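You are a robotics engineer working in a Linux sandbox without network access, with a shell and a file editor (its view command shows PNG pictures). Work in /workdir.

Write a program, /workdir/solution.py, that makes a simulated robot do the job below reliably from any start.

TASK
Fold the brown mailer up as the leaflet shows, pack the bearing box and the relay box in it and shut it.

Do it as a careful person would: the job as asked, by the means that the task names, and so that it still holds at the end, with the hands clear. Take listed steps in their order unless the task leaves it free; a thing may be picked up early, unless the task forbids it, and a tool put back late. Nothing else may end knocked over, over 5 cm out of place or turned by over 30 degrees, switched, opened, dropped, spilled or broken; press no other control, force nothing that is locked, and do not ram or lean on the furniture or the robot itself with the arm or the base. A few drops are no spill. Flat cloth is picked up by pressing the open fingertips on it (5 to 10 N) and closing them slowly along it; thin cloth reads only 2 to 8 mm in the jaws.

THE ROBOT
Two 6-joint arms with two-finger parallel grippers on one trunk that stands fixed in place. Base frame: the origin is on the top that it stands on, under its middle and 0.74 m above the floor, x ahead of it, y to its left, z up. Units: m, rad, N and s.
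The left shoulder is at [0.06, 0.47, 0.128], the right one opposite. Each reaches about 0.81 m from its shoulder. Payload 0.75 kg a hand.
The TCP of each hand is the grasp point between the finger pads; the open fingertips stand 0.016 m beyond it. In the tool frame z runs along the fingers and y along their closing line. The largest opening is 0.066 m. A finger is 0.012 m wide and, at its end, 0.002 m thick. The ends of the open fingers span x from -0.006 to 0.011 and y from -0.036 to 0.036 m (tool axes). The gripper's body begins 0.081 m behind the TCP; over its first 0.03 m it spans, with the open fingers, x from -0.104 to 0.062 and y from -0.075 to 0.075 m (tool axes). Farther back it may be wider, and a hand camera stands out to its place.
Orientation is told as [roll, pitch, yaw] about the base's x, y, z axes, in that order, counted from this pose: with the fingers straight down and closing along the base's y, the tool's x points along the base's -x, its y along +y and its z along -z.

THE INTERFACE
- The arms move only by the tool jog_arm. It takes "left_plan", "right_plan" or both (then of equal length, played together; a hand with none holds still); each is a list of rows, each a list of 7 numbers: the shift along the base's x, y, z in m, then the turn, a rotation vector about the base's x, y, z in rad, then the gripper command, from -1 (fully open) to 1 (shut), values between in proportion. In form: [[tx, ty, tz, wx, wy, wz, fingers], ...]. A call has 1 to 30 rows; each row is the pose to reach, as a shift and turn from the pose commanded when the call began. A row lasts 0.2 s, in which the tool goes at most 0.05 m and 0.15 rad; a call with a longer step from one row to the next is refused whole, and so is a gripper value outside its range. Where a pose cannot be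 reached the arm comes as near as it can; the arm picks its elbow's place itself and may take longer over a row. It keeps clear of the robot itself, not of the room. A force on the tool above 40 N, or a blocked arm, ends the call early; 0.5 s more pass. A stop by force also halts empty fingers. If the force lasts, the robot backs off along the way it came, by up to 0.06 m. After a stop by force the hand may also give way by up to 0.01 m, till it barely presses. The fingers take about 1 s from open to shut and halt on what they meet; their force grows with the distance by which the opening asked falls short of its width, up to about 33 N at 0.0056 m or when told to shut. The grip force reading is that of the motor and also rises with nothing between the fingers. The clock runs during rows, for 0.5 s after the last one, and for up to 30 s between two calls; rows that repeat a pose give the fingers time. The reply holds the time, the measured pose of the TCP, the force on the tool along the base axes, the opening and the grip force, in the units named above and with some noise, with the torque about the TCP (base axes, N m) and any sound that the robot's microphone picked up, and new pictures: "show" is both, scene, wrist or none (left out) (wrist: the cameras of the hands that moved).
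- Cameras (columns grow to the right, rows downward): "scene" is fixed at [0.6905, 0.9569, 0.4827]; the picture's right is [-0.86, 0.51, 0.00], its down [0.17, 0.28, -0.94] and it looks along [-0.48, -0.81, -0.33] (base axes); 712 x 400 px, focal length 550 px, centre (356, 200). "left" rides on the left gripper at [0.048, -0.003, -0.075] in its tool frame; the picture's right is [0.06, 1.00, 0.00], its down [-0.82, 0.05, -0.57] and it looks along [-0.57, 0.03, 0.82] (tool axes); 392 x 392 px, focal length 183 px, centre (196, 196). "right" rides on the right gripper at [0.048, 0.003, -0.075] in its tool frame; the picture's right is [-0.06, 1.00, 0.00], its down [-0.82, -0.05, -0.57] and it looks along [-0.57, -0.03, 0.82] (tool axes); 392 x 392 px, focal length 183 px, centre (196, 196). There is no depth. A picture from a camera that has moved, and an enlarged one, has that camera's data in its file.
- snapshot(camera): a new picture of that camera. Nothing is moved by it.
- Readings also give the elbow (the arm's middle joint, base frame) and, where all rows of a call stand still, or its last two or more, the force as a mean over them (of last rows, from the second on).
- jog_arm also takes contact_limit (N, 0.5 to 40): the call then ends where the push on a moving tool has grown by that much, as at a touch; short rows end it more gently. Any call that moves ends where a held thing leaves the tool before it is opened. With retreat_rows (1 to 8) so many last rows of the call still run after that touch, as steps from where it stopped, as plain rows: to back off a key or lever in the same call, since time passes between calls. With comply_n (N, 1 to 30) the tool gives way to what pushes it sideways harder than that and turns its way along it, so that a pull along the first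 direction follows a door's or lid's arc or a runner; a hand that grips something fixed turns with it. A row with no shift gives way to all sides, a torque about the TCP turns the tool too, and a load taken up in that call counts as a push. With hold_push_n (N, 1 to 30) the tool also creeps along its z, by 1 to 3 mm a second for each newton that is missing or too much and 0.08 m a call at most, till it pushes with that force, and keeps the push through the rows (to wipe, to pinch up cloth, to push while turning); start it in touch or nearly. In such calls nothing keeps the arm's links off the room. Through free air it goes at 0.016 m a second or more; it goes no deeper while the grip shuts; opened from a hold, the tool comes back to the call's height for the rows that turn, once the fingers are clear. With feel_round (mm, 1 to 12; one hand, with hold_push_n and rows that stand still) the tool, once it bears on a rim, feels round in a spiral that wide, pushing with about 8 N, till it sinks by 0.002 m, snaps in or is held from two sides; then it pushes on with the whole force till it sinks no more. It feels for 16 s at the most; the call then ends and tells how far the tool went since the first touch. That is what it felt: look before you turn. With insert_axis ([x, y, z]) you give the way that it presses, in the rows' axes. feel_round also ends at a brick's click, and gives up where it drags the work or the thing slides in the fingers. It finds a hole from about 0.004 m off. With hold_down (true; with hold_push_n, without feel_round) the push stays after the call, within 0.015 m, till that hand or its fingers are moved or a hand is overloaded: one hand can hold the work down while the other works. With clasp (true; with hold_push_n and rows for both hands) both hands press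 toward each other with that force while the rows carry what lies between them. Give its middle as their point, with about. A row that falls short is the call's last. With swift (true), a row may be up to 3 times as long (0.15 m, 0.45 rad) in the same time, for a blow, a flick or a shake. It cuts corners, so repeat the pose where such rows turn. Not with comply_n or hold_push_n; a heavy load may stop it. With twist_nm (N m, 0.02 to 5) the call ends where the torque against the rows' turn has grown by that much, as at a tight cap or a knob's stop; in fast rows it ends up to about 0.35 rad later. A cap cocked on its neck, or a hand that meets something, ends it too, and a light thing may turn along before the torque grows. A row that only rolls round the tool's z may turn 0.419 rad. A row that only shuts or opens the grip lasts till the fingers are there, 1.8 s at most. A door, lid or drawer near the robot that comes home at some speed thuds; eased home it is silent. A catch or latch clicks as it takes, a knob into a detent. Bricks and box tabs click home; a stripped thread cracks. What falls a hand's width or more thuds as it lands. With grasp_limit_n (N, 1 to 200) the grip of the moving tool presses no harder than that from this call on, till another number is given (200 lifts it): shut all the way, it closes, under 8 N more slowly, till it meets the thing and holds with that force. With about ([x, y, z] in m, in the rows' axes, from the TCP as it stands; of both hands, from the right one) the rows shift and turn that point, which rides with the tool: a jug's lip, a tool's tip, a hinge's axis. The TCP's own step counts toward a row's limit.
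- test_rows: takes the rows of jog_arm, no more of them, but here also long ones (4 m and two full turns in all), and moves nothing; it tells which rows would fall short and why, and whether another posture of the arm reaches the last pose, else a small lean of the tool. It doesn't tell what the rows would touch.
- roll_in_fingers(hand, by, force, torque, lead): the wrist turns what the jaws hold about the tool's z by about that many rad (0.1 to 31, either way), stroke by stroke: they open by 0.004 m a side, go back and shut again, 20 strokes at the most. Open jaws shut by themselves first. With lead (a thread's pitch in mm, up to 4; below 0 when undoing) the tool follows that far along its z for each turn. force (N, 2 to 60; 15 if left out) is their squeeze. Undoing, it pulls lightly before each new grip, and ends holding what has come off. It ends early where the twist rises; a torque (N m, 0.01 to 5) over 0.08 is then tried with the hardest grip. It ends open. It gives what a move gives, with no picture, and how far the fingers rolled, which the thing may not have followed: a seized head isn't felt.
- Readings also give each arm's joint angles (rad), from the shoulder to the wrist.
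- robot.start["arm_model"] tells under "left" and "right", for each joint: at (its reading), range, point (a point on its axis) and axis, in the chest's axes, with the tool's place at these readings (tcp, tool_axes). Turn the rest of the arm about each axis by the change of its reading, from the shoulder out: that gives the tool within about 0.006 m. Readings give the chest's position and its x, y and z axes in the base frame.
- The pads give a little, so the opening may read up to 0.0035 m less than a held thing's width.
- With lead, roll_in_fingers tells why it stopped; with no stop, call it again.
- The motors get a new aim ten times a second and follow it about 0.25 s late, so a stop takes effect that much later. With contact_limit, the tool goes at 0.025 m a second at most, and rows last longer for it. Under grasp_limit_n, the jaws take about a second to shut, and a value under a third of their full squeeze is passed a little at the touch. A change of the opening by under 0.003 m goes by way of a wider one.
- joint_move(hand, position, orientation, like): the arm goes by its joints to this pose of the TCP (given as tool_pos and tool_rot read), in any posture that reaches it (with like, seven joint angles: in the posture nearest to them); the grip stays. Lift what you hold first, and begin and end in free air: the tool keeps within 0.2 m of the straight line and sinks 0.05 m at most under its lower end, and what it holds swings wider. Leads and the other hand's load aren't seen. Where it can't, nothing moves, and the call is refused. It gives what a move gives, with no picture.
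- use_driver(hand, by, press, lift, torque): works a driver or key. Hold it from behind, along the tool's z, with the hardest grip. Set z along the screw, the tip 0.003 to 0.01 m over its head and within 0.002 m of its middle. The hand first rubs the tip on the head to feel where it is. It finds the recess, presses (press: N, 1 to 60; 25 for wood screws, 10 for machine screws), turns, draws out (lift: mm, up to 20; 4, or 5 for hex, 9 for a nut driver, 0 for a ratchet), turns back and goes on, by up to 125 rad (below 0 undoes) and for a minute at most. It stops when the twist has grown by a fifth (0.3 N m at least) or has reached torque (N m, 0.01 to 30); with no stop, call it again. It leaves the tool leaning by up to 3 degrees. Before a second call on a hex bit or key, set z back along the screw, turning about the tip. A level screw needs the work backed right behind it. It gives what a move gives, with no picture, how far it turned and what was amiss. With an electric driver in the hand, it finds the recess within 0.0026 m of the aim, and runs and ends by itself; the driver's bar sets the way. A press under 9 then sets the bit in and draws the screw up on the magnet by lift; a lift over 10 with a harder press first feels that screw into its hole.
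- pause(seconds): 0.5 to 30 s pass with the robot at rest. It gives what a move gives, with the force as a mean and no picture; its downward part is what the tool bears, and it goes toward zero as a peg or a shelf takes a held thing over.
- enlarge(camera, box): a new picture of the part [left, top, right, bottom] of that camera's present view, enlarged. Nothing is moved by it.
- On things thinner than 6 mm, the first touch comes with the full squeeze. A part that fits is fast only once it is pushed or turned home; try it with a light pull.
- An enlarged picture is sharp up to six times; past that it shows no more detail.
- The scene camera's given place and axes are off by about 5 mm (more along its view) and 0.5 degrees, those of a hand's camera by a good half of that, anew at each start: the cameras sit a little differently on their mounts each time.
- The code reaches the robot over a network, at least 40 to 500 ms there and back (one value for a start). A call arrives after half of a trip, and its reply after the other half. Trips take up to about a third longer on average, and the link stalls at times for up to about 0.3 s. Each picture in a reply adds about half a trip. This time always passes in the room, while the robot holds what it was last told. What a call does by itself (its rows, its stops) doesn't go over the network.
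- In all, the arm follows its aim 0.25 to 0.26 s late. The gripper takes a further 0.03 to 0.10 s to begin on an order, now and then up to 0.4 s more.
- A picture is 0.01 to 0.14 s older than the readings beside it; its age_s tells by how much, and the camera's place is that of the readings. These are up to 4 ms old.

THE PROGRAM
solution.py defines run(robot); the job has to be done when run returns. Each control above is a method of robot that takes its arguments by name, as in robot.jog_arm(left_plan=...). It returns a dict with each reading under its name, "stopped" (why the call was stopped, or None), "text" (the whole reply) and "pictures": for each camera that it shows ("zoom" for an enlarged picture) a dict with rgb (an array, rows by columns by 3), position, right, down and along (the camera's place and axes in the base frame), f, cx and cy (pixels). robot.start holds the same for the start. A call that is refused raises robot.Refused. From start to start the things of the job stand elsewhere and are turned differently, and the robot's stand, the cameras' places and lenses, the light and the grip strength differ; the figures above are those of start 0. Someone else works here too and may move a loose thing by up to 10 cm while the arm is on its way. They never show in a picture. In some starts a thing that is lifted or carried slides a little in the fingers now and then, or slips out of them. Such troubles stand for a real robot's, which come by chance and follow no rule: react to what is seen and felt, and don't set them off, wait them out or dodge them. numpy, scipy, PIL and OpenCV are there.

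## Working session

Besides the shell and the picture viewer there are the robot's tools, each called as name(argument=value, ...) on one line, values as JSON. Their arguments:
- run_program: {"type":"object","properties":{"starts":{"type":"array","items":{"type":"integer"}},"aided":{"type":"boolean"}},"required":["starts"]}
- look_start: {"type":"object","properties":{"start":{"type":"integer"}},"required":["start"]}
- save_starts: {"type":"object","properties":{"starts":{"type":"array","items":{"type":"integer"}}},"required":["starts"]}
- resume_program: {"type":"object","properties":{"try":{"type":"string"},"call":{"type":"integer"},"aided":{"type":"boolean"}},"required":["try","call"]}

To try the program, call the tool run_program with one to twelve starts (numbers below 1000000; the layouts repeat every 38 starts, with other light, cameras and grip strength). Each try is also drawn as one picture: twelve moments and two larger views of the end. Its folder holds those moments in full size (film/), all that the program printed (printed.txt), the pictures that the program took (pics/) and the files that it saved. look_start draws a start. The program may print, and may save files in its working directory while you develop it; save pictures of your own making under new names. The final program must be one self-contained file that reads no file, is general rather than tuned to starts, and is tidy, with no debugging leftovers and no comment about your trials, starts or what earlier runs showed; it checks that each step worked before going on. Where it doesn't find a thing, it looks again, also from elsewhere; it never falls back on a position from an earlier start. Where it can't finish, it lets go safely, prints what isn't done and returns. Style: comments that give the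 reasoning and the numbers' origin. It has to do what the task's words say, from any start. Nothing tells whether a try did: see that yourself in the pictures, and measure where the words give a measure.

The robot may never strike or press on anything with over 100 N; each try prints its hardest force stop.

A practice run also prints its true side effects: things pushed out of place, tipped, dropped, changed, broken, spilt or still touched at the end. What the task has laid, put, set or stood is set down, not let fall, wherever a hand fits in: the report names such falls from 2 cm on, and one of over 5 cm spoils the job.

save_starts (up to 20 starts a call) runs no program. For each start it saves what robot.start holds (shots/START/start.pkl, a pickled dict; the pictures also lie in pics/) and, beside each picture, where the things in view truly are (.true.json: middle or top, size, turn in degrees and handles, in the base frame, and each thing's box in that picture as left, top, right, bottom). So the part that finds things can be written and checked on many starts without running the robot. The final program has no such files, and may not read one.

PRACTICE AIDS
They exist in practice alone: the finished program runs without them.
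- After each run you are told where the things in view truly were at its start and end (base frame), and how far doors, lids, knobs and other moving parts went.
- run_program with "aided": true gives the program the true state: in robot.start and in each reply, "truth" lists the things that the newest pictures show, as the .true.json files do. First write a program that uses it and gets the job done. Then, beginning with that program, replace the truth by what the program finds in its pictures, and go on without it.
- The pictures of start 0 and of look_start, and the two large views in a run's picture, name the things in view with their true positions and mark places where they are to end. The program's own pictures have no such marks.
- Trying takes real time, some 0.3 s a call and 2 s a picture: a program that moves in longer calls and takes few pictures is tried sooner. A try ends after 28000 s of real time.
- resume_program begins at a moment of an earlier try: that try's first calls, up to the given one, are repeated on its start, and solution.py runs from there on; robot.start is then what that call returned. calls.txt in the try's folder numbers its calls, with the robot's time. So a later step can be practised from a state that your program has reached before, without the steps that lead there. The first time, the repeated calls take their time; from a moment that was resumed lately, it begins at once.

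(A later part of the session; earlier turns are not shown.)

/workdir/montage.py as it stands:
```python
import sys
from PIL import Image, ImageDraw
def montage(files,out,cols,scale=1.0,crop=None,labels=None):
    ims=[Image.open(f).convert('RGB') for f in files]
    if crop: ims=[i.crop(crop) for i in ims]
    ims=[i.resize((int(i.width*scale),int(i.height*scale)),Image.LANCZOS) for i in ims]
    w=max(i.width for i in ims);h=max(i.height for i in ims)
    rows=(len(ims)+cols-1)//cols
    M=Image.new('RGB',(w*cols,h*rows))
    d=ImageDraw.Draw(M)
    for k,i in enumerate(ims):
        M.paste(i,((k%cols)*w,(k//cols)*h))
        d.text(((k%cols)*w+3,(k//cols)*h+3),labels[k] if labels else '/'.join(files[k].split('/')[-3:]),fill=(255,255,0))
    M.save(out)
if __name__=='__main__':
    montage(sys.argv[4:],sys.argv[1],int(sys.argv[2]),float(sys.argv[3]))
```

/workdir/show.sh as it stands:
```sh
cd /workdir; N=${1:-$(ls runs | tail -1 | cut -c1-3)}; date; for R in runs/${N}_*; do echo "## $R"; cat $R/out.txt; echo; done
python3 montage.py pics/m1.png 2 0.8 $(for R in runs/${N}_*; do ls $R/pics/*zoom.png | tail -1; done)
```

run_program(starts=[94,95,83,82,81,80,78,77], aided=true)

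```text
start 94: the program ran to its end; ended at 651 s after 337 calls; force stops 0; side effects: spares mailer right side is still touched; spares mailer right roll is still touched; picture: runs/074_start94/film.png
truly, at the start (base frame, m): brown mailer middle [0.132, 0.017, 0.002], turned 103.0 degrees; bearing box middle [0.0, -0.206, 0.008], turned -62.0 degrees; brown mailer inside top [0.128, 0.016, 0.003], turned 103.0 degrees; relay box middle [0.006, 0.328, 0.009], turned -145.0 degrees; brown mailer right front ear middle [0.186, 0.146, 0.002], turned to -0.0 degrees (shut 90.0, open 0.0); brown mailer right inner wall middle [0.089, 0.2, 0.002], turned to 0.0 degrees (shut 90.0, open 0.0); brown mailer right wall top middle [0.097, 0.169, 0.002], turned to 0.0 degrees (shut 90.0, open 0.0); brown mailer right outer wall middle [0.104, 0.137, 0.002], turned to -0.0 degrees (shut 90.0, open 0.0); brown mailer front wall middle [0.213, 0.036, 0.002], turned to 0.0 degrees (shut 90.0, open 0.0); brown mailer left inner wall middle [0.174, -0.166, 0.002], turned to 0.0 degrees (shut 90.0, open 0.0); brown mailer right back ear middle [0.026, 0.109, 0.002], turned to 0.0 degrees (shut 90.0, open 0.0)
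truly, at the end (base frame, m): brown mailer middle [0.213, -0.001, 0.002], turned 89.0 degrees; brown mailer inside top [0.209, -0.001, 0.003], turned 89.0 degrees; relay box middle [0.006, 0.328, 0.009], turned -145.0 degrees; brown mailer right wall top middle [0.214, 0.089, 0.061], turned to 81.5 degrees (shut 90.0, open 0.0); brown mailer right outer wall middle [0.214, 0.093, 0.031], turned to 89.7 degrees (shut 90.0, open 0.0); brown mailer right inner wall middle [0.214, 0.086, 0.033], turned to 97.7 degrees (shut 90.0, open 0.0); brown mailer right front ear middle [0.246, 0.089, 0.031], turned to 89.5 degrees (shut 90.0, open 0.0); brown mailer right back ear middle [0.18, 0.089, 0.032], turned to 90.1 degrees (shut 90.0, open 0.0); brown mailer right lid wing middle [0.147, 0.103, 0.113], turned to 0.7 degrees (shut 90.0, open 0.0); brown mailer left lid wing middle [0.145, -0.104, 0.113], turned to 0.7 degrees (shut 90.0, open 0.0); brown mailer left wall top middle [0.212, -0.091, 0.061], turned to 79.1 degrees (shut 90.0, open 0.0); brown mailer front wall middle [0.269, -0.001, 0.031], turned to 86.4 degrees (shut 90.0, open 0.0); brown mailer back wall middle [0.155, 0.0, 0.031], turned to 82.9 degrees (shut 90.0, open 0.0); brown mailer lid middle [0.146, 0.0, 0.112], turned to 0.3 degrees (shut 90.0, open 0.0); brown mailer left outer wall middle [0.212, -0.094, 0.031], turned to 89.6 degrees (shut 90.0, open 0.0); brown mailer left front ear middle [0.244, -0.091, 0.031], turned to 89.4 degrees (shut 90.0, open 0.0)
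truly, parts that move: brown mailer right front ear turns from 90 (shut) to 0 (open) degrees: -0 at the start, -35 to 158.3 on the way, 89.5 at the end; brown mailer right inner wall turns from 90 (shut) to 0 (open) degrees: 0 at the start, 0 to 102.5 on the way, 97.7 at the end; brown mailer right wall top turns from 90 (shut) to 0 (open) degrees: 0 at the start, 0 to 97.5 on the way, 81.5 at the end; brown mailer right outer wall turns from 90 (shut) to 0 (open) degrees: -0 at the start, -0.2 to 90.6 on the way, 89.7 at the end; brown mailer front wall turns from 90 (shut) to 0 (open) degrees: 0 at the start, 0 to 150.1 on the way, 86.4 at the end; brown mailer left inner wall turns from 90 (shut) to 0 (open) degrees: 0 at the start, 0 to 110.1 on the way, 100.1 at the end; brown mailer right back ear turns from 90 (shut) to 0 (open) degrees: 0 at the start, 0 to 172 on the way, 90.1 at the end; brown mailer left wall top turns from 90 (shut) to 0 (open) degrees: 0 at the start, 0 to 87.4 on the way, 79.1 at the end

start 95: the program ran to its end; ended at 819 s after 435 calls; force stops 0; side effects: none; picture: runs/074_start95/film.png
truly, at the start (base frame, m): brown mailer middle [0.183, 0.042, 0.002], turned 96.0 degrees; bearing box middle [0.032, -0.22, 0.008], turned 160.0 degrees; brown mailer inside top [0.179, 0.041, 0.003], turned 96.0 degrees; relay box middle [0.049, 0.229, 0.009], turned -169.0 degrees; brown mailer right front ear middle [0.254, 0.163, 0.002], turned to -0.0 degrees (shut 90.0, open 0.0); brown mailer left front ear middle [0.276, -0.063, 0.002], turned to -0.0 degrees (shut 90.0, open 0.0); brown mailer left outer wall middle [0.196, -0.081, 0.002], turned to -0.0 degrees (shut 90.0, open 0.0); brown mailer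 left wall top middle [0.199, -0.113, 0.002], turned to 0.0 degrees (shut 90.0, open 0.0); brown mailer left inner wall middle [0.202, -0.145, 0.002], turned to 0.0 degrees (shut 90.0, open 0.0); brown mailer front wall middle [0.266, 0.05, 0.002], turned to 0.0 degrees (shut 90.0, open 0.0); brown mailer right wall top middle [0.168, 0.197, 0.002], turned to 0.0 degrees (shut 90.0, open 0.0); brown mailer right inner wall middle [0.164, 0.229, 0.002], turned to 0.0 degrees (shut 90.0, open 0.0); brown mailer right outer wall middle [0.171, 0.164, 0.002], turned to -0.0 degrees (shut 90.0, open 0.0); brown mailer left back ear middle [0.113, -0.08, 0.002], turned to 0.0 degrees (shut 90.0, open 0.0); brown mailer back wall middle [0.1, 0.033, 0.002], turned to -0.0 degrees (shut 90.0, open 0.0); brown mailer right back ear middle [0.09, 0.146, 0.002], turned to 0.0 degrees (shut 90.0, open 0.0)
truly, at the end (base frame, m): brown mailer middle [0.209, -0.016, 0.002], turned 81.0 degrees; brown mailer left wall top middle [0.195, -0.106, 0.061], turned to 87.2 degrees (shut 90.0, open 0.0); brown mailer right wall top middle [0.222, 0.073, 0.061], turned to 88.0 degrees (shut 90.0, open 0.0); brown mailer left outer wall middle [0.194, -0.109, 0.031], turned to 89.5 degrees (shut 90.0, open 0.0); brown mailer left lid wing middle [0.194, -0.096, 0.037], turned to 94.4 degrees (shut 90.0, open 0.0); brown mailer left inner wall middle [0.195, -0.102, 0.032], turned to 92.1 degrees (shut 90.0, open 0.0); brown mailer right outer wall middle [0.223, 0.076, 0.031], turned to 89.5 degrees (shut 90.0, open 0.0); brown mailer right lid wing middle [0.218, 0.063, 0.037], turned to 94.9 degrees (shut 90.0, open 0.0); brown mailer right inner wall middle [0.222, 0.069, 0.032],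 turned to 91.3 degrees (shut 90.0, open 0.0); brown mailer lid middle [0.206, -0.016, 0.058], turned to 92.9 degrees (shut 90.0, open 0.0); brown mailer front wall middle [0.261, -0.025, 0.031], turned to 91.1 degrees (shut 90.0, open 0.0); brown mailer tuck flap middle [0.258, -0.024, 0.03], turned to 86.6 degrees (shut 90.0, open 0.0); brown mailer back wall middle [0.155, -0.008, 0.031], turned to 89.5 degrees (shut 90.0, open 0.0); leaflet middle [-0.196, 0.054, 0.133], turned 94.0 degrees
truly, parts that move: brown mailer right front ear turns from 90 (shut) to 0 (open) degrees: -0 at the start, -29.8 to 157 on the way, 89.5 at the end; brown mailer left front ear turns from 90 (shut) to 0 (open) degrees: -0 at the start, -29.8 to 157.6 on the way, 89.5 at the end; brown mailer left outer wall turns from 90 (shut) to 0 (open) degrees: -0 at the start, -0.2 to 90.6 on the way, 89.5 at the end; brown mailer left wall top turns from 90 (shut) to 0 (open) degrees: 0 at the start, 0 to 87.3 on the way, 87.2 at the end; brown mailer left inner wall turns from 90 (shut) to 0 (open) degrees: 0 at the start, 0 to 110.1 on the way, 92.1 at the end; brown mailer front wall turns from 90 (shut) to 0 (open) degrees: 0 at the start, 0 to 148.9 on the way, 91.1 at the end; brown mailer right wall top turns from 90 (shut) to 0 (open) degrees: 0 at the start, 0 to 98.4 on the way, 88 at the end; brown mailer right inner wall turns from 90 (shut) to 0 (open) degrees: 0 at the start, 0 to 107.4 on the way, 91.3 at the end

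start 83: the program ran to its end; ended at 980 s after 436 calls; force stops 0; side effects: none; picture: runs/074_start83/film.png
truly, at the start (base frame, m): brown mailer middle [0.238, -0.049, 0.002], turned 91.0 degrees; bearing box middle [0.104, -0.296, 0.008], turned -76.0 degrees; brown mailer inside top [0.234, -0.049, 0.003], turned 91.0 degrees; relay box middle [0.088, 0.269, 0.009], turned -176.0 degrees; brown mailer right front ear middle [0.319, 0.066, 0.002], turned to -0.0 degrees (shut 90.0, open 0.0); brown mailer left front ear middle [0.321, -0.162, 0.002], turned to -0.0 degrees (shut 90.0, open 0.0); brown mailer right outer wall middle [0.237, 0.074, 0.002], turned to -0.0 degrees (shut 90.0, open 0.0); brown mailer right wall top middle [0.237, 0.107, 0.002], turned to 0.0 degrees (shut 90.0, open 0.0); brown mailer front wall middle [0.321, -0.048, 0.002], turned to 0.0 degrees (shut 90.0, open 0.0); brown mailer right inner wall middle [0.236, 0.139, 0.002], turned to 0.0 degrees (shut 90.0, open 0.0); brown mailer left inner wall middle [0.24, -0.237, 0.002], turned to 0.0 degrees (shut 90.0, open 0.0); brown mailer left wall top middle [0.239, -0.205, 0.002], turned to 0.0 degrees (shut 90.0, open 0.0); brown mailer left outer wall middle [0.239, -0.172, 0.002], turned to -0.0 degrees (shut 90.0, open 0.0); brown mailer right back ear middle [0.155, 0.064, 0.002], turned to 0.0 degrees (shut 90.0, open 0.0); brown mailer back wall middle [0.154, -0.05, 0.002], turned to -0.0 degrees (shut 90.0, open 0.0); brown mailer left back ear middle [0.157, -0.163, 0.002], turned to 0.0 degrees (shut 90.0, open 0.0)
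truly, at the end (base frame, m): brown mailer middle [0.223, 0.002, 0.002], turned 79.0 degrees; brown mailer right wall top middle [0.241, 0.09, 0.061], turned to 89.5 degrees (shut 90.0, open 0.0); brown mailer left wall top middle [0.206, -0.087, 0.061], turned to 87.2 degrees (shut 90.0, open 0.0); brown mailer right outer wall middle [0.241, 0.093, 0.031], turned to 89.5 degrees (shut 90.0, open 0.0); brown mailer right lid wing middle [0.236, 0.081, 0.037], turned to 95.8 degrees (shut 90.0, open 0.0); brown mailer right inner wall middle [0.24, 0.086, 0.032], turned to 89.8 degrees (shut 90.0, open 0.0); brown mailer left outer wall middle [0.205, -0.09, 0.031], turned to 89.5 degrees (shut 90.0, open 0.0); brown mailer left lid wing middle [0.205, -0.076, 0.037], turned to 95.5 degrees (shut 90.0, open 0.0); brown mailer left inner wall middle [0.207, -0.083, 0.032], turned to 92.1 degrees (shut 90.0, open 0.0); brown mailer right front ear middle [0.27, 0.084, 0.029], turned to 89.5 degrees (shut 90.0, open 0.0); brown mailer lid middle [0.221, 0.002, 0.058], turned to 93.0 degrees (shut 90.0, open 0.0); brown mailer back wall middle [0.17, 0.012, 0.031], turned to 89.3 degrees (shut 90.0, open 0.0); brown mailer front wall middle [0.276, -0.009, 0.031], turned to 91.2 degrees (shut 90.0, open 0.0); brown mailer tuck flap middle [0.273, -0.008, 0.03], turned to 86.4 degrees (shut 90.0, open 0.0); leaflet middle [-0.197, 0.057, 0.133], turned 83.0 degrees
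truly, parts that move: brown mailer right front ear turns from 90 (shut) to 0 (open) degrees: -0 at the start, -34.5 to 158.4 on the way, 89.5 at the end; brown mailer left front ear turns from 90 (shut) to 0 (open) degrees: -0 at the start, -34.5 to 158.2 on the way, 89.5 at the end; brown mailer right outer wall turns from 90 (shut) to 0 (open) degrees: -0 at the start, -0.2 to 90.5 on the way, 89.5 at the end; brown mailer right wall top turns from 90 (shut) to 0 (open) degrees: 0 at the start, 0 to 97.9 on the way, 89.5 at the end; brown mailer front wall turns from 90 (shut) to 0 (open) degrees: 0 at the start, 0 to 150 on the way, 91.2 at the end; brown mailer right inner wall turns from 90 (shut) to 0 (open) degrees: 0 at the start, 0 to 108.3 on the way, 89.8 at the end; brown mailer left inner wall turns from 90 (shut) to 0 (open) degrees: 0 at the start, 0 to 110.7 on the way, 92.1 at the end; brown mailer left wall top turns from 90 (shut) to 0 (open) degrees: 0 at the start, 0 to 90.2 on the way, 87.2 at the end

start 82: the program ran to its end; ended at 951 s after 471 calls; force stops 7, the hardest at 40 N; side effects: spares mailer flap is still touched; picture: runs/074_start82/film.png
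truly, at the start (base frame, m): brown mailer middle [0.221, 0.021, 0.002], turned 107.0 degrees; bearing box middle [0.142, -0.189, 0.008], turned -39.0 degrees; brown mailer inside top [0.217, 0.019, 0.003], turned 107.0 degrees; relay box middle [0.015, 0.255, 0.009], turned -161.0 degrees; brown mailer left outer wall middle [0.256, -0.097, 0.002], turned to -0.0 degrees (shut 90.0, open 0.0); brown mailer left front ear middle [0.332, -0.064, 0.002], turned to -0.0 degrees (shut 90.0, open 0.0); brown mailer left wall top middle [0.266, -0.128, 0.002], turned to 0.0 degrees (shut 90.0, open 0.0); brown mailer left inner wall middle [0.275, -0.159, 0.002], turned to 0.0 degrees (shut 90.0, open 0.0); brown mailer front wall middle [0.3, 0.045, 0.002], turned to 0.0 degrees (shut 90.0, open 0.0); brown mailer left back ear middle [0.175, -0.112, 0.002], turned to 0.0 degrees (shut 90.0, open 0.0); brown mailer right front ear middle [0.266, 0.153, 0.002], turned to -0.0 degrees (shut 90.0, open 0.0); brown mailer back wall middle [0.141, -0.004, 0.002], turned to -0.0 degrees (shut 90.0, open 0.0); brown mailer right outer wall middle [0.185, 0.138, 0.002], turned to -0.0 degrees (shut 90.0, open 0.0); brown mailer right wall top middle [0.175, 0.17, 0.002], turned to 0.0 degrees (shut 90.0, open 0.0); brown mailer right inner wall middle [0.166, 0.201, 0.002], turned to 0.0 degrees (shut 90.0, open 0.0); brown mailer left lid wing middle [0.092, -0.127, 0.002], turned to 0.0 degrees (shut 90.0, open 0.0)
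truly, at the end (base frame, m): brown mailer middle [0.249, -0.012, 0.003], turned 49.0 degrees; bearing box middle [0.226, -0.036, 0.012], turned -42.0 degrees; brown mailer inside top [0.246, -0.01, 0.004], turned 49.0 degrees; relay box middle [0.269, 0.012, 0.013], turned 139.0 degrees; brown mailer lid middle [0.2, 0.031, 0.112], turned to 2.2 degrees (shut 90.0, open 0.0); brown mailer left lid wing middle [0.164, -0.044, 0.115], turned to 94.8 degrees (shut 90.0, open 0.0); brown mailer tuck flap middle [0.212, 0.02, 0.181], turned to 56.2 degrees (shut 90.0, open 0.0); brown mailer left wall top middle [0.19, -0.08, 0.062], turned to 87.4 degrees (shut 90.0, open 0.0); brown mailer front wall middle [0.291, -0.048, 0.033], turned to 86.9 degrees (shut 90.0, open 0.0); brown mailer back wall middle [0.206, 0.025, 0.031], turned to 84.1 degrees (shut 90.0, open 0.0); brown mailer right lid wing middle [0.268, 0.078, 0.115], turned to 94.2 degrees (shut 90.0, open 0.0); brown mailer left inner wall middle [0.193, -0.077, 0.033], turned to 91.9 degrees (shut 90.0, open 0.0); brown mailer left outer wall middle [0.188, -0.083, 0.032], turned to 89.5 degrees (shut 90.0, open 0.0); brown mailer left front ear middle [0.214, -0.101, 0.033], turned to 89.4 degrees (shut 90.0, open 0.0); brown mailer right wall top middle [0.307, 0.057, 0.062], turned to 91.8 degrees (shut 90.0, open 0.0); brown mailer left back ear middle [0.165, -0.059, 0.032], turned to 89.4 degrees (shut 90.0, open 0.0)
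truly, parts that move: brown mailer left outer wall turns from 90 (shut) to 0 (open) degrees: -0 at the start, -0.2 to 90.6 on the way, 89.5 at the end; brown mailer left front ear turns from 90 (shut) to 0 (open) degrees: -0 at the start, -32.5 to 159.2 on the way, 89.4 at the end; brown mailer left wall top turns from 90 (shut) to 0 (open) degrees: 0 at the start, 0 to 95.2 on the way, 87.4 at the end; brown mailer left inner wall turns from 90 (shut) to 0 (open) degrees: 0 at the start, 0 to 109.2 on the way, 91.9 at the end; brown mailer front wall turns from 90 (shut) to 0 (open) degrees: 0 at the start, 0 to 149.5 on the way, 86.9 at the end; brown mailer left back ear turns from 90 (shut) to 0 (open) degrees: 0 at the start, 0 to 172 on the way, 89.4 at the end; brown mailer right front ear turns from 90 (shut) to 0 (open) degrees: -0 at the start, -32.5 to 157.8 on the way, 89.4 at the end; brown mailer back wall turns from 90 (shut) to 0 (open) degrees: -0 at the start, -0.1 to 92.6 on the way, 84.1 at the end

start 81: the program ran to its end; ended at 814 s after 364 calls; force stops 0; side effects: spares mailer right side is still touched; spares mailer right roll is still touched; picture: runs/074_start81/film.png
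truly, at the start (base frame, m): brown mailer middle [0.142, -0.005, 0.002], turned -95.0 degrees; bearing box middle [0.232, 0.26, 0.008], turned -59.0 degrees; brown mailer inside top [0.146, -0.005, 0.003], turned -95.0 degrees; relay box middle [0.235, -0.252, 0.009], turned 166.0 degrees; brown mailer right lid wing middle [0.298, -0.123, 0.002], turned to 0.0 degrees (shut 90.0, open 0.0); brown mailer left lid wing middle [0.317, 0.083, 0.002], turned to 0.0 degrees (shut 90.0, open 0.0); brown mailer right back ear middle [0.214, -0.126, 0.002], turned to 0.0 degrees (shut 90.0, open 0.0); leaflet middle [0.513, -0.084, 0.133], turned -98.0 degrees; brown mailer left back ear middle [0.234, 0.101, 0.002], turned to 0.0 degrees (shut 90.0, open 0.0); brown mailer lid middle [0.307, -0.02, 0.002], turned to -0.0 degrees (shut 90.0, open 0.0); brown mailer tuck flap middle [0.385, -0.027, 0.002], turned to -0.0 degrees (shut 90.0, open 0.0); brown mailer back wall middle [0.226, -0.013, 0.002], turned to -0.0 degrees (shut 90.0, open 0.0); brown mailer left wall top middle [0.156, 0.15, 0.002], turned to 0.0 degrees (shut 90.0, open 0.0); brown mailer left inner wall middle [0.159, 0.182, 0.002], turned to 0.0 degrees (shut 90.0, open 0.0); brown mailer left outer wall middle [0.153, 0.117, 0.002], turned to -0.0 degrees (shut 90.0, open 0.0); brown mailer right outer wall middle [0.131, -0.128, 0.002], turned to -0.0 degrees (shut 90.0, open 0.0)
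truly, at the end (base frame, m): brown mailer middle [0.222, -0.001, 0.002], turned 90.0 degrees; bearing box middle [0.232, 0.291, 0.008], turned -59.0 degrees; brown mailer inside top [0.218, -0.001, 0.003], turned 90.0 degrees; relay box middle [0.231, -0.293, 0.009], turned 166.0 degrees; brown mailer right wall top middle [0.222, 0.089, 0.061], turned to 80.4 degrees (shut 90.0, open 0.0); brown mailer right outer wall middle [0.222, 0.092, 0.031], turned to 89.8 degrees (shut 90.0, open 0.0); brown mailer right inner wall middle [0.222, 0.085, 0.033], turned to 98.8 degrees (shut 90.0, open 0.0); brown mailer right front ear middle [0.254, 0.089, 0.031], turned to 89.5 degrees (shut 90.0, open 0.0); brown mailer right back ear middle [0.188, 0.089, 0.032], turned to 90.4 degrees (shut 90.0, open 0.0); brown mailer right lid wing middle [0.155, 0.103, 0.113], turned to 0.8 degrees (shut 90.0, open 0.0); brown mailer left lid wing middle [0.153, -0.104, 0.113], turned to 0.8 degrees (shut 90.0, open 0.0); brown mailer left wall top middle [0.221, -0.091, 0.061], turned to 78.1 degrees (shut 90.0, open 0.0); brown mailer front wall middle [0.277, -0.002, 0.031], turned to 86.8 degrees (shut 90.0, open 0.0); brown mailer back wall middle [0.164, -0.001, 0.031], turned to 82.9 degrees (shut 90.0, open 0.0); brown mailer lid middle [0.154, -0.001, 0.112], turned to -0.0 degrees (shut 90.0, open 0.0); brown mailer left outer wall middle [0.221, -0.095, 0.031], turned to 89.6 degrees (shut 90.0, open 0.0)
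truly, parts that move: brown mailer right lid wing turns from 90 (shut) to 0 (open) degrees: 0 at the start, 0 to 1.1 on the way, 0.8 at the end; brown mailer left lid wing turns from 90 (shut) to 0 (open) degrees: 0 at the start, 0 to 1.3 on the way, 0.8 at the end; brown mailer right back ear turns from 90 (shut) to 0 (open) degrees: 0 at the start, 0 to 172 on the way, 90.4 at the end; brown mailer left back ear turns from 90 (shut) to 0 (open) degrees: 0 at the start, -0.3 to 172 on the way, 89.5 at the end; brown mailer lid turns from 90 (shut) to 0 (open) degrees: -0 at the start, -0 to 0.3 on the way, -0 at the end; brown mailer tuck flap turns from 90 (shut) to 0 (open) degrees: -0 at the start, -0 to 0.4 on the way, 0.4 at the end; brown mailer back wall turns from 90 (shut) to 0 (open) degrees: -0 at the start, -0.1 to 92.6 on the way, 82.9 at the end; brown mailer left wall top turns from 90 (shut) to 0 (open) degrees: 0 at the start, 0 to 87.3 on the way, 78.1 at the end

start 80: the program ran to its end; ended at 856 s after 437 calls; force stops 0; side effects: none; picture: runs/074_start80/film.png
truly, at the start (base frame, m): brown mailer middle [0.229, -0.033, 0.002], turned 63.0 degrees; bearing box middle [0.037, -0.208, 0.008], turned 58.0 degrees; brown mailer inside top [0.225, -0.032, 0.003], turned 63.0 degrees; relay box middle [0.181, 0.291, 0.009], turned -88.0 degrees; brown mailer left front ear middle [0.251, -0.172, 0.002], turned to -0.0 degrees (shut 90.0, open 0.0); brown mailer front wall middle [0.303, -0.071, 0.002], turned to 0.0 degrees (shut 90.0, open 0.0); brown mailer right inner wall middle [0.314, 0.134, 0.002], turned to 0.0 degrees (shut 90.0, open 0.0); brown mailer right wall top middle [0.299, 0.106, 0.002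], turned to 0.0 degrees (shut 90.0, open 0.0); brown mailer right outer wall middle [0.285, 0.076, 0.002], turned to -0.0 degrees (shut 90.0, open 0.0); brown mailer right front ear middle [0.354, 0.031, 0.002], turned to -0.0 degrees (shut 90.0, open 0.0); brown mailer right back ear middle [0.207, 0.105, 0.002], turned to 0.0 degrees (shut 90.0, open 0.0); brown mailer left outer wall middle [0.173, -0.143, 0.002], turned to -0.0 degrees (shut 90.0, open 0.0); brown mailer left wall top middle [0.159, -0.172, 0.002], turned to 0.0 degrees (shut 90.0, open 0.0); brown mailer left inner wall middle [0.144, -0.201, 0.002], turned to 0.0 degrees (shut 90.0, open 0.0); brown mailer right lid wing middle [0.128, 0.134, 0.002], turned to 0.0 degrees (shut 90.0, open 0.0); brown mailer back wall middle [0.154, 0.004, 0.002], turned to -0.0 degrees (shut 90.0, open 0.0)
truly, at the end (base frame, m): brown mailer left wall top middle [0.198, -0.099, 0.061], turned to 86.9 degrees (shut 90.0, open 0.0); brown mailer right wall top middle [0.226, 0.079, 0.061], turned to 88.2 degrees (shut 90.0, open 0.0); brown mailer left outer wall middle [0.197, -0.102, 0.031], turned to 89.5 degrees (shut 90.0, open 0.0); brown mailer left lid wing middle [0.197, -0.089, 0.037], turned to 94.7 degrees (shut 90.0, open 0.0); brown mailer left inner wall middle [0.199, -0.095, 0.032], turned to 92.3 degrees (shut 90.0, open 0.0); brown mailer right outer wall middle [0.226, 0.083, 0.031], turned to 89.5 degrees (shut 90.0, open 0.0); brown mailer right lid wing middle [0.221, 0.07, 0.037], turned to 94.9 degrees (shut 90.0, open 0.0); brown mailer right inner wall middle [0.225, 0.076, 0.032], turned to 91.1 degrees (shut 90.0, open 0.0); brown mailer lid middle [0.21, -0.009, 0.058], turned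 to 93.0 degrees (shut 90.0, open 0.0); brown mailer front wall middle [0.265, -0.018, 0.031], turned to 91.2 degrees (shut 90.0, open 0.0); brown mailer tuck flap middle [0.262, -0.018, 0.03], turned to 86.5 degrees (shut 90.0, open 0.0); brown mailer back wall middle [0.158, -0.002, 0.031], turned to 89.4 degrees (shut 90.0, open 0.0)
truly, parts that move: brown mailer left front ear turns from 90 (shut) to 0 (open) degrees: -0 at the start, -29.3 to 158.9 on the way, 89.5 at the end; brown mailer front wall turns from 90 (shut) to 0 (open) degrees: 0 at the start, 0 to 148.8 on the way, 91.2 at the end; brown mailer right inner wall turns from 90 (shut) to 0 (open) degrees: 0 at the start, -0.4 to 109 on the way, 91.1 at the end; brown mailer right wall top turns from 90 (shut) to 0 (open) degrees: 0 at the start, 0 to 97.6 on the way, 88.2 at the end; brown mailer right outer wall turns from 90 (shut) to 0 (open) degrees: -0 at the start, -0.2 to 90.6 on the way, 89.5 at the end; brown mailer right front ear turns from 90 (shut) to 0 (open) degrees: -0 at the start, -29.3 to 157.5 on the way, 89.5 at the end; brown mailer right back ear turns from 90 (shut) to 0 (open) degrees: 0 at the start, 0 to 172 on the way, 89.5 at the end; brown mailer left outer wall turns from 90 (shut) to 0 (open) degrees: -0 at the start, -0.2 to 90.5 on the way, 89.5 at the end

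start 78: the program ran to its end; ended at 924 s after 484 calls; force stops 0; side effects: none; picture: runs/074_start78/film.png
truly, at the start (base frame, m): brown mailer middle [0.16, -0.004, 0.002], turned 99.0 degrees; bearing box middle [0.03, -0.255, 0.008], turned -55.0 degrees; brown mailer inside top [0.156, -0.004, 0.003], turned 99.0 degrees; relay box middle [0.026, 0.191, 0.009], turned -130.0 degrees; brown mailer front wall middle [0.242, 0.009, 0.002], turned to 0.0 degrees (shut 90.0, open 0.0); brown mailer right front ear middle [0.223, 0.122, 0.002], turned to -0.0 degrees (shut 90.0, open 0.0); brown mailer left front ear middle [0.259, -0.103, 0.002], turned to -0.0 degrees (shut 90.0, open 0.0); brown mailer right outer wall middle [0.14, 0.118, 0.002], turned to -0.0 degrees (shut 90.0, open 0.0); brown mailer right wall top middle [0.135, 0.15, 0.002], turned to 0.0 degrees (shut 90.0, open 0.0); brown mailer left inner wall middle [0.189, -0.189, 0.002], turned to 0.0 degrees (shut 90.0, open 0.0); brown mailer left outer wall middle [0.179, -0.125, 0.002], turned to -0.0 degrees (shut 90.0, open 0.0); brown mailer right inner wall middle [0.13, 0.182, 0.002], turned to 0.0 degrees (shut 90.0, open 0.0); brown mailer left wall top middle [0.184, -0.158, 0.002], turned to 0.0 degrees (shut 90.0, open 0.0); brown mailer back wall middle [0.077, -0.017, 0.002], turned to -0.0 degrees (shut 90.0, open 0.0); brown mailer right back ear middle [0.06, 0.095, 0.002], turned to 0.0 degrees (shut 90.0, open 0.0); brown mailer left back ear middle [0.097, -0.129, 0.002], turned to 0.0 degrees (shut 90.0, open 0.0)
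truly, at the end (base frame, m): brown mailer left wall top middle [0.177, -0.104, 0.061], turned to 88.3 degrees (shut 90.0, open 0.0); brown mailer right wall top middle [0.204, 0.074, 0.061], turned to 87.3 degrees (shut 90.0, open 0.0); brown mailer left outer wall middle [0.177, -0.108, 0.031], turned to 89.5 degrees (shut 90.0, open 0.0); brown mailer left lid wing middle [0.176, -0.094, 0.037], turned to 95.4 degrees (shut 90.0, open 0.0); brown mailer left inner wall middle [0.178, -0.101, 0.032], turned to 91.0 degrees (shut 90.0, open 0.0); brown mailer right outer wall middle [0.205, 0.077, 0.031], turned to 89.5 degrees (shut 90.0, open 0.0); brown mailer right lid wing middle [0.2, 0.064, 0.037], turned to 95.1 degrees (shut 90.0, open 0.0); brown mailer right inner wall middle [0.204, 0.07, 0.032], turned to 92.0 degrees (shut 90.0, open 0.0); brown mailer lid middle [0.189, -0.015, 0.058], turned to 93.0 degrees (shut 90.0, open 0.0); brown mailer front wall middle [0.244, -0.023, 0.031], turned to 91.2 degrees (shut 90.0, open 0.0); brown mailer back wall middle [0.137, -0.007, 0.031], turned to 89.4 degrees (shut 90.0, open 0.0)
truly, parts that move: brown mailer front wall turns from 90 (shut) to 0 (open) degrees: 0 at the start, 0 to 150.2 on the way, 91.2 at the end; brown mailer right front ear turns from 90 (shut) to 0 (open) degrees: -0 at the start, -35.4 to 157.7 on the way, 89.5 at the end; brown mailer left front ear turns from 90 (shut) to 0 (open) degrees: -0 at the start, -35.4 to 159 on the way, 89.5 at the end; brown mailer right outer wall turns from 90 (shut) to 0 (open) degrees: -0 at the start, -0.2 to 90.5 on the way, 89.5 at the end; brown mailer right wall top turns from 90 (shut) to 0 (open) degrees: 0 at the start, 0 to 98 on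 the way, 87.3 at the end; brown mailer left inner wall turns from 90 (shut) to 0 (open) degrees: 0 at the start, 0 to 110 on the way, 91 at the end; brown mailer left outer wall turns from 90 (shut) to 0 (open) degrees: -0 at the start, -0.2 to 91 on the way, 89.5 at the end; brown mailer right inner wall turns from 90 (shut) to 0 (open) degrees: 0 at the start, 0 to 109.1 on the way, 92 at the end

start 77: the program ran to its end; ended at 979 s after 470 calls; force stops 0; side effects: none; picture: runs/074_start77/film.png
truly, at the start (base frame, m): brown mailer middle [0.226, 0.013, 0.002], turned 75.0 degrees; bearing box middle [0.129, -0.266, 0.008], turned -114.0 degrees; brown mailer inside top [0.223, 0.014, 0.003], turned 75.0 degrees; relay box middle [0.173, 0.254, 0.009], turned -109.0 degrees; brown mailer right front ear middle [0.336, 0.101, 0.002], turned to -0.0 degrees (shut 90.0, open 0.0); brown mailer right inner wall middle [0.276, 0.194, 0.002], turned to 0.0 degrees (shut 90.0, open 0.0); brown mailer right wall top middle [0.267, 0.163, 0.002], turned to 0.0 degrees (shut 90.0, open 0.0); brown mailer right outer wall middle [0.259, 0.131, 0.002], turned to -0.0 degrees (shut 90.0, open 0.0); brown mailer left front ear middle [0.276, -0.119, 0.002], turned to -0.0 degrees (shut 90.0, open 0.0); brown mailer front wall middle [0.307, -0.009, 0.002], turned to 0.0 degrees (shut 90.0, open 0.0); brown mailer right back ear middle [0.177, 0.144, 0.002], turned to 0.0 degrees (shut 90.0, open 0.0); brown mailer left outer wall middle [0.194, -0.106, 0.002], turned to -0.0 degrees (shut 90.0, open 0.0); brown mailer left wall top middle [0.186, -0.138, 0.002], turned to 0.0 degrees (shut 90.0, open 0.0); brown mailer left inner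 wall middle [0.177, -0.169, 0.002], turned to 0.0 degrees (shut 90.0, open 0.0); brown mailer left back ear middle [0.117, -0.075, 0.002], turned to 0.0 degrees (shut 90.0, open 0.0); brown mailer back wall middle [0.146, 0.035, 0.002], turned to -0.0 degrees (shut 90.0, open 0.0)
truly, at the end (base frame, m): brown mailer middle [0.291, -0.031, 0.002], turned 179.0 degrees; bearing box middle [0.324, -0.037, 0.011], turned -2.0 degrees; brown mailer inside top [0.291, -0.035, 0.003], turned 179.0 degrees; relay box middle [0.252, -0.03, 0.012], turned -96.0 degrees; brown mailer lid middle [0.291, -0.045, 0.088], turned to 62.9 degrees (shut 90.0, open 0.0); brown mailer tuck flap middle [0.292, 0.004, 0.141], turned to -48.5 degrees (shut 90.0, open 0.0); brown mailer right lid wing middle [0.211, -0.032, 0.07], turned to 95.4 degrees (shut 90.0, open 0.0); brown mailer right wall top middle [0.201, -0.029, 0.061], turned to 89.1 degrees (shut 90.0, open 0.0); brown mailer back wall middle [0.29, -0.087, 0.031], turned to 85.3 degrees (shut 90.0, open 0.0); brown mailer right inner wall middle [0.205, -0.029, 0.032], turned to 90.2 degrees (shut 90.0, open 0.0); brown mailer right outer wall middle [0.197, -0.029, 0.031], turned to 89.5 degrees (shut 90.0, open 0.0); brown mailer front wall middle [0.292, 0.027, 0.031], turned to 83.8 degrees (shut 90.0, open 0.0); brown mailer left lid wing middle [0.371, -0.034, 0.07], turned to 95.0 degrees (shut 90.0, open 0.0); brown mailer left wall top middle [0.381, -0.032, 0.061], turned to 87.0 degrees (shut 90.0, open 0.0); brown mailer left outer wall middle [0.385, -0.032, 0.031], turned to 89.5 degrees (shut 90.0, open 0.0); brown mailer left front ear middle [0.382, 0.001, 0.032], turned to 89.4 degrees (shut 90.0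, open 0.0)
truly, parts that move: brown mailer right front ear turns from 90 (shut) to 0 (open) degrees: -0 at the start, -29.9 to 157.6 on the way, 89.4 at the end; brown mailer right inner wall turns from 90 (shut) to 0 (open) degrees: 0 at the start, 0 to 109.6 on the way, 90.2 at the end; brown mailer right wall top turns from 90 (shut) to 0 (open) degrees: 0 at the start, -0.6 to 97.9 on the way, 89.1 at the end; brown mailer right outer wall turns from 90 (shut) to 0 (open) degrees: -0 at the start, -0.2 to 90.5 on the way, 89.5 at the end; brown mailer left front ear turns from 90 (shut) to 0 (open) degrees: -0 at the start, -29.9 to 158.5 on the way, 89.4 at the end; brown mailer front wall turns from 90 (shut) to 0 (open) degrees: 0 at the start, 0 to 148.9 on the way, 83.8 at the end; brown mailer right back ear turns from 90 (shut) to 0 (open) degrees: 0 at the start, 0 to 172 on the way, 89.4 at the end; brown mailer left outer wall turns from 90 (shut) to 0 (open) degrees: -0 at the start, -0.2 to 90.6 on the way, 89.5 at the end
```

```bash
cd /workdir && sh show.sh | grep -v '^cal' | sed 's/ok[0-9]*@[0-9]* //g' | grep . ; python3 dev/scan.py 074
```

```text
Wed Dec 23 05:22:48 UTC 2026
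## runs/074_start77
  !! 451 press_shut:1559/squeeze_walls:1576 ['stopped in row 13 (left hand): the held thing left the tool; the commanded pose is now the']
FAILED 14 press the mailer shut 469 Failed('the mailer was not found in the expected shape')
## runs/074_start78
DONE t=924
## runs/074_start80
DONE t=856
## runs/074_start81
FAILED 7 roll the right side wall 363 Failed('the tabs of a side wall are not in their slots')
## runs/074_start82
  !! 434 tuck:1535 ['left hand out of reach, approached as far as the arm can: row 10 (row 10: the arm is stret']
  !! 438 tuck:1541 ['stopped in row 10 (left hand): the force on the tool passed its limit at 40 N (the reading']
  !! 439 tuck:1542/lift:768 ['stopped in row 2 (left hand): the force on the tool passed its limit at 40 N (the readings']
  !! 440 look:794/stand_back:787 ['stopped in row 5 (left hand): the force on the tool passed its limit at 40 N (the readings']
  !! 446 look:794/stand_back:787 ['stopped in row 7 (left hand): the force on the tool passed its limit at 40 N (the readings']
  !! 454 press_shut:1556 ['stopped in row 3 (left hand): the force on the tool passed its limit at 40 N (the readings']
  !! 455 press_shut:1557/press:757 ['stopped in row 4 (left hand): the force on the tool passed its limit at 40 N (the readings']
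  !! 459 press_shut:1559/squeeze_walls:1576 ['stopped in row 11 (left hand): the arm was blocked (arm near the other arm); the commanded']
DONE t=950
## runs/074_start83
DONE t=979
## runs/074_start94
FAILED 7 roll the right side wall 336 Failed('the tabs of a side wall are not in their slots')
## runs/074_start95
DONE t=819
074_start77 looks 32553433271158 | 421 tuck:1537 dM(-5 26 10) t0; look@427 s13 q0.30 e(-0.4 0.3 0.3); look@427 s13 q0.28 e(-1.3 0.7 0.5); look@430 s13 q0.37 e(0.6 -0.1 0.3); look@438 s13 q0.39 e(0.7 -0.1 0.8); look@445 s14 q0.34 e(0.4 -0.0 0.8); look@445 s14 q0.34 e(0.4 -0.1 0.8); 446 press_shut:1556 dM(-47 -55 55) t2; 450 lift:768 dM(-2 -13 3) t0; 451 squeeze_walls:1576 dM(42 22 22) t0; 452 squeeze_walls:1576 dM(-5 -14 7) t0; 454 squeeze_walls:1578 dM(-26 1 0) t0; 455 squeeze_walls:1579 dM(-37 2 -2) t0; look@460 s14 q-0.31 e(61.2 24.1 -66.3); look@460 s14 q-0.13 e(-4.1 -7.0 -30.1); look@464 s14 q-0.46 e(79.7 -16.8 -75.2); look@464 s14 q-0.09 e(0.2 12.6 -57.9); look@468 s14 q-0.43 e(82.6 -36.4 -88.4); look@468 s14 q-0.15 e(-0.4 6.4 -57.0)
074_start78 looks 32553453471112 | 
074_start80 looks 22553533271112 | 
074_start81 looks 7455346 | 
074_start82 looks 33553433271226 | look@268 s7 q0.54 e(-0.4 -3.3 -0.1); look@281 s7 q0.59 e(0.0 -3.0 0.1); 426 lower_lid:1511 dM(-11 -48 -28) t0; look@432 s12 q-0.25 e(-34.7 21.9 28.9); look@432 s12 q0.33 e(1.2 -0.3 -0.1); look@442 s13 q0.32 e(2.0 -0.4 0.6); look@442 s13 q0.33 e(1.7 -0.0 0.6); look@449 s14 q0.29 e(2.1 -1.3 0.3); look@449 s14 q0.30 e(2.3 -1.1 0.3); look@453 s14 q0.31 e(1.5 -0.0 0.7); look@453 s14 q0.30 e(2.4 -0.1 0.7); look@467 s14 q0.36 e(0.9 -0.9 0.6); look@467 s14 q0.39 e(1.8 -1.4 0.6)
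074_start83 looks 22553533271122 | 
074_start94 looks 3655356 | 
074_start95 looks 22553433271112 | 
```

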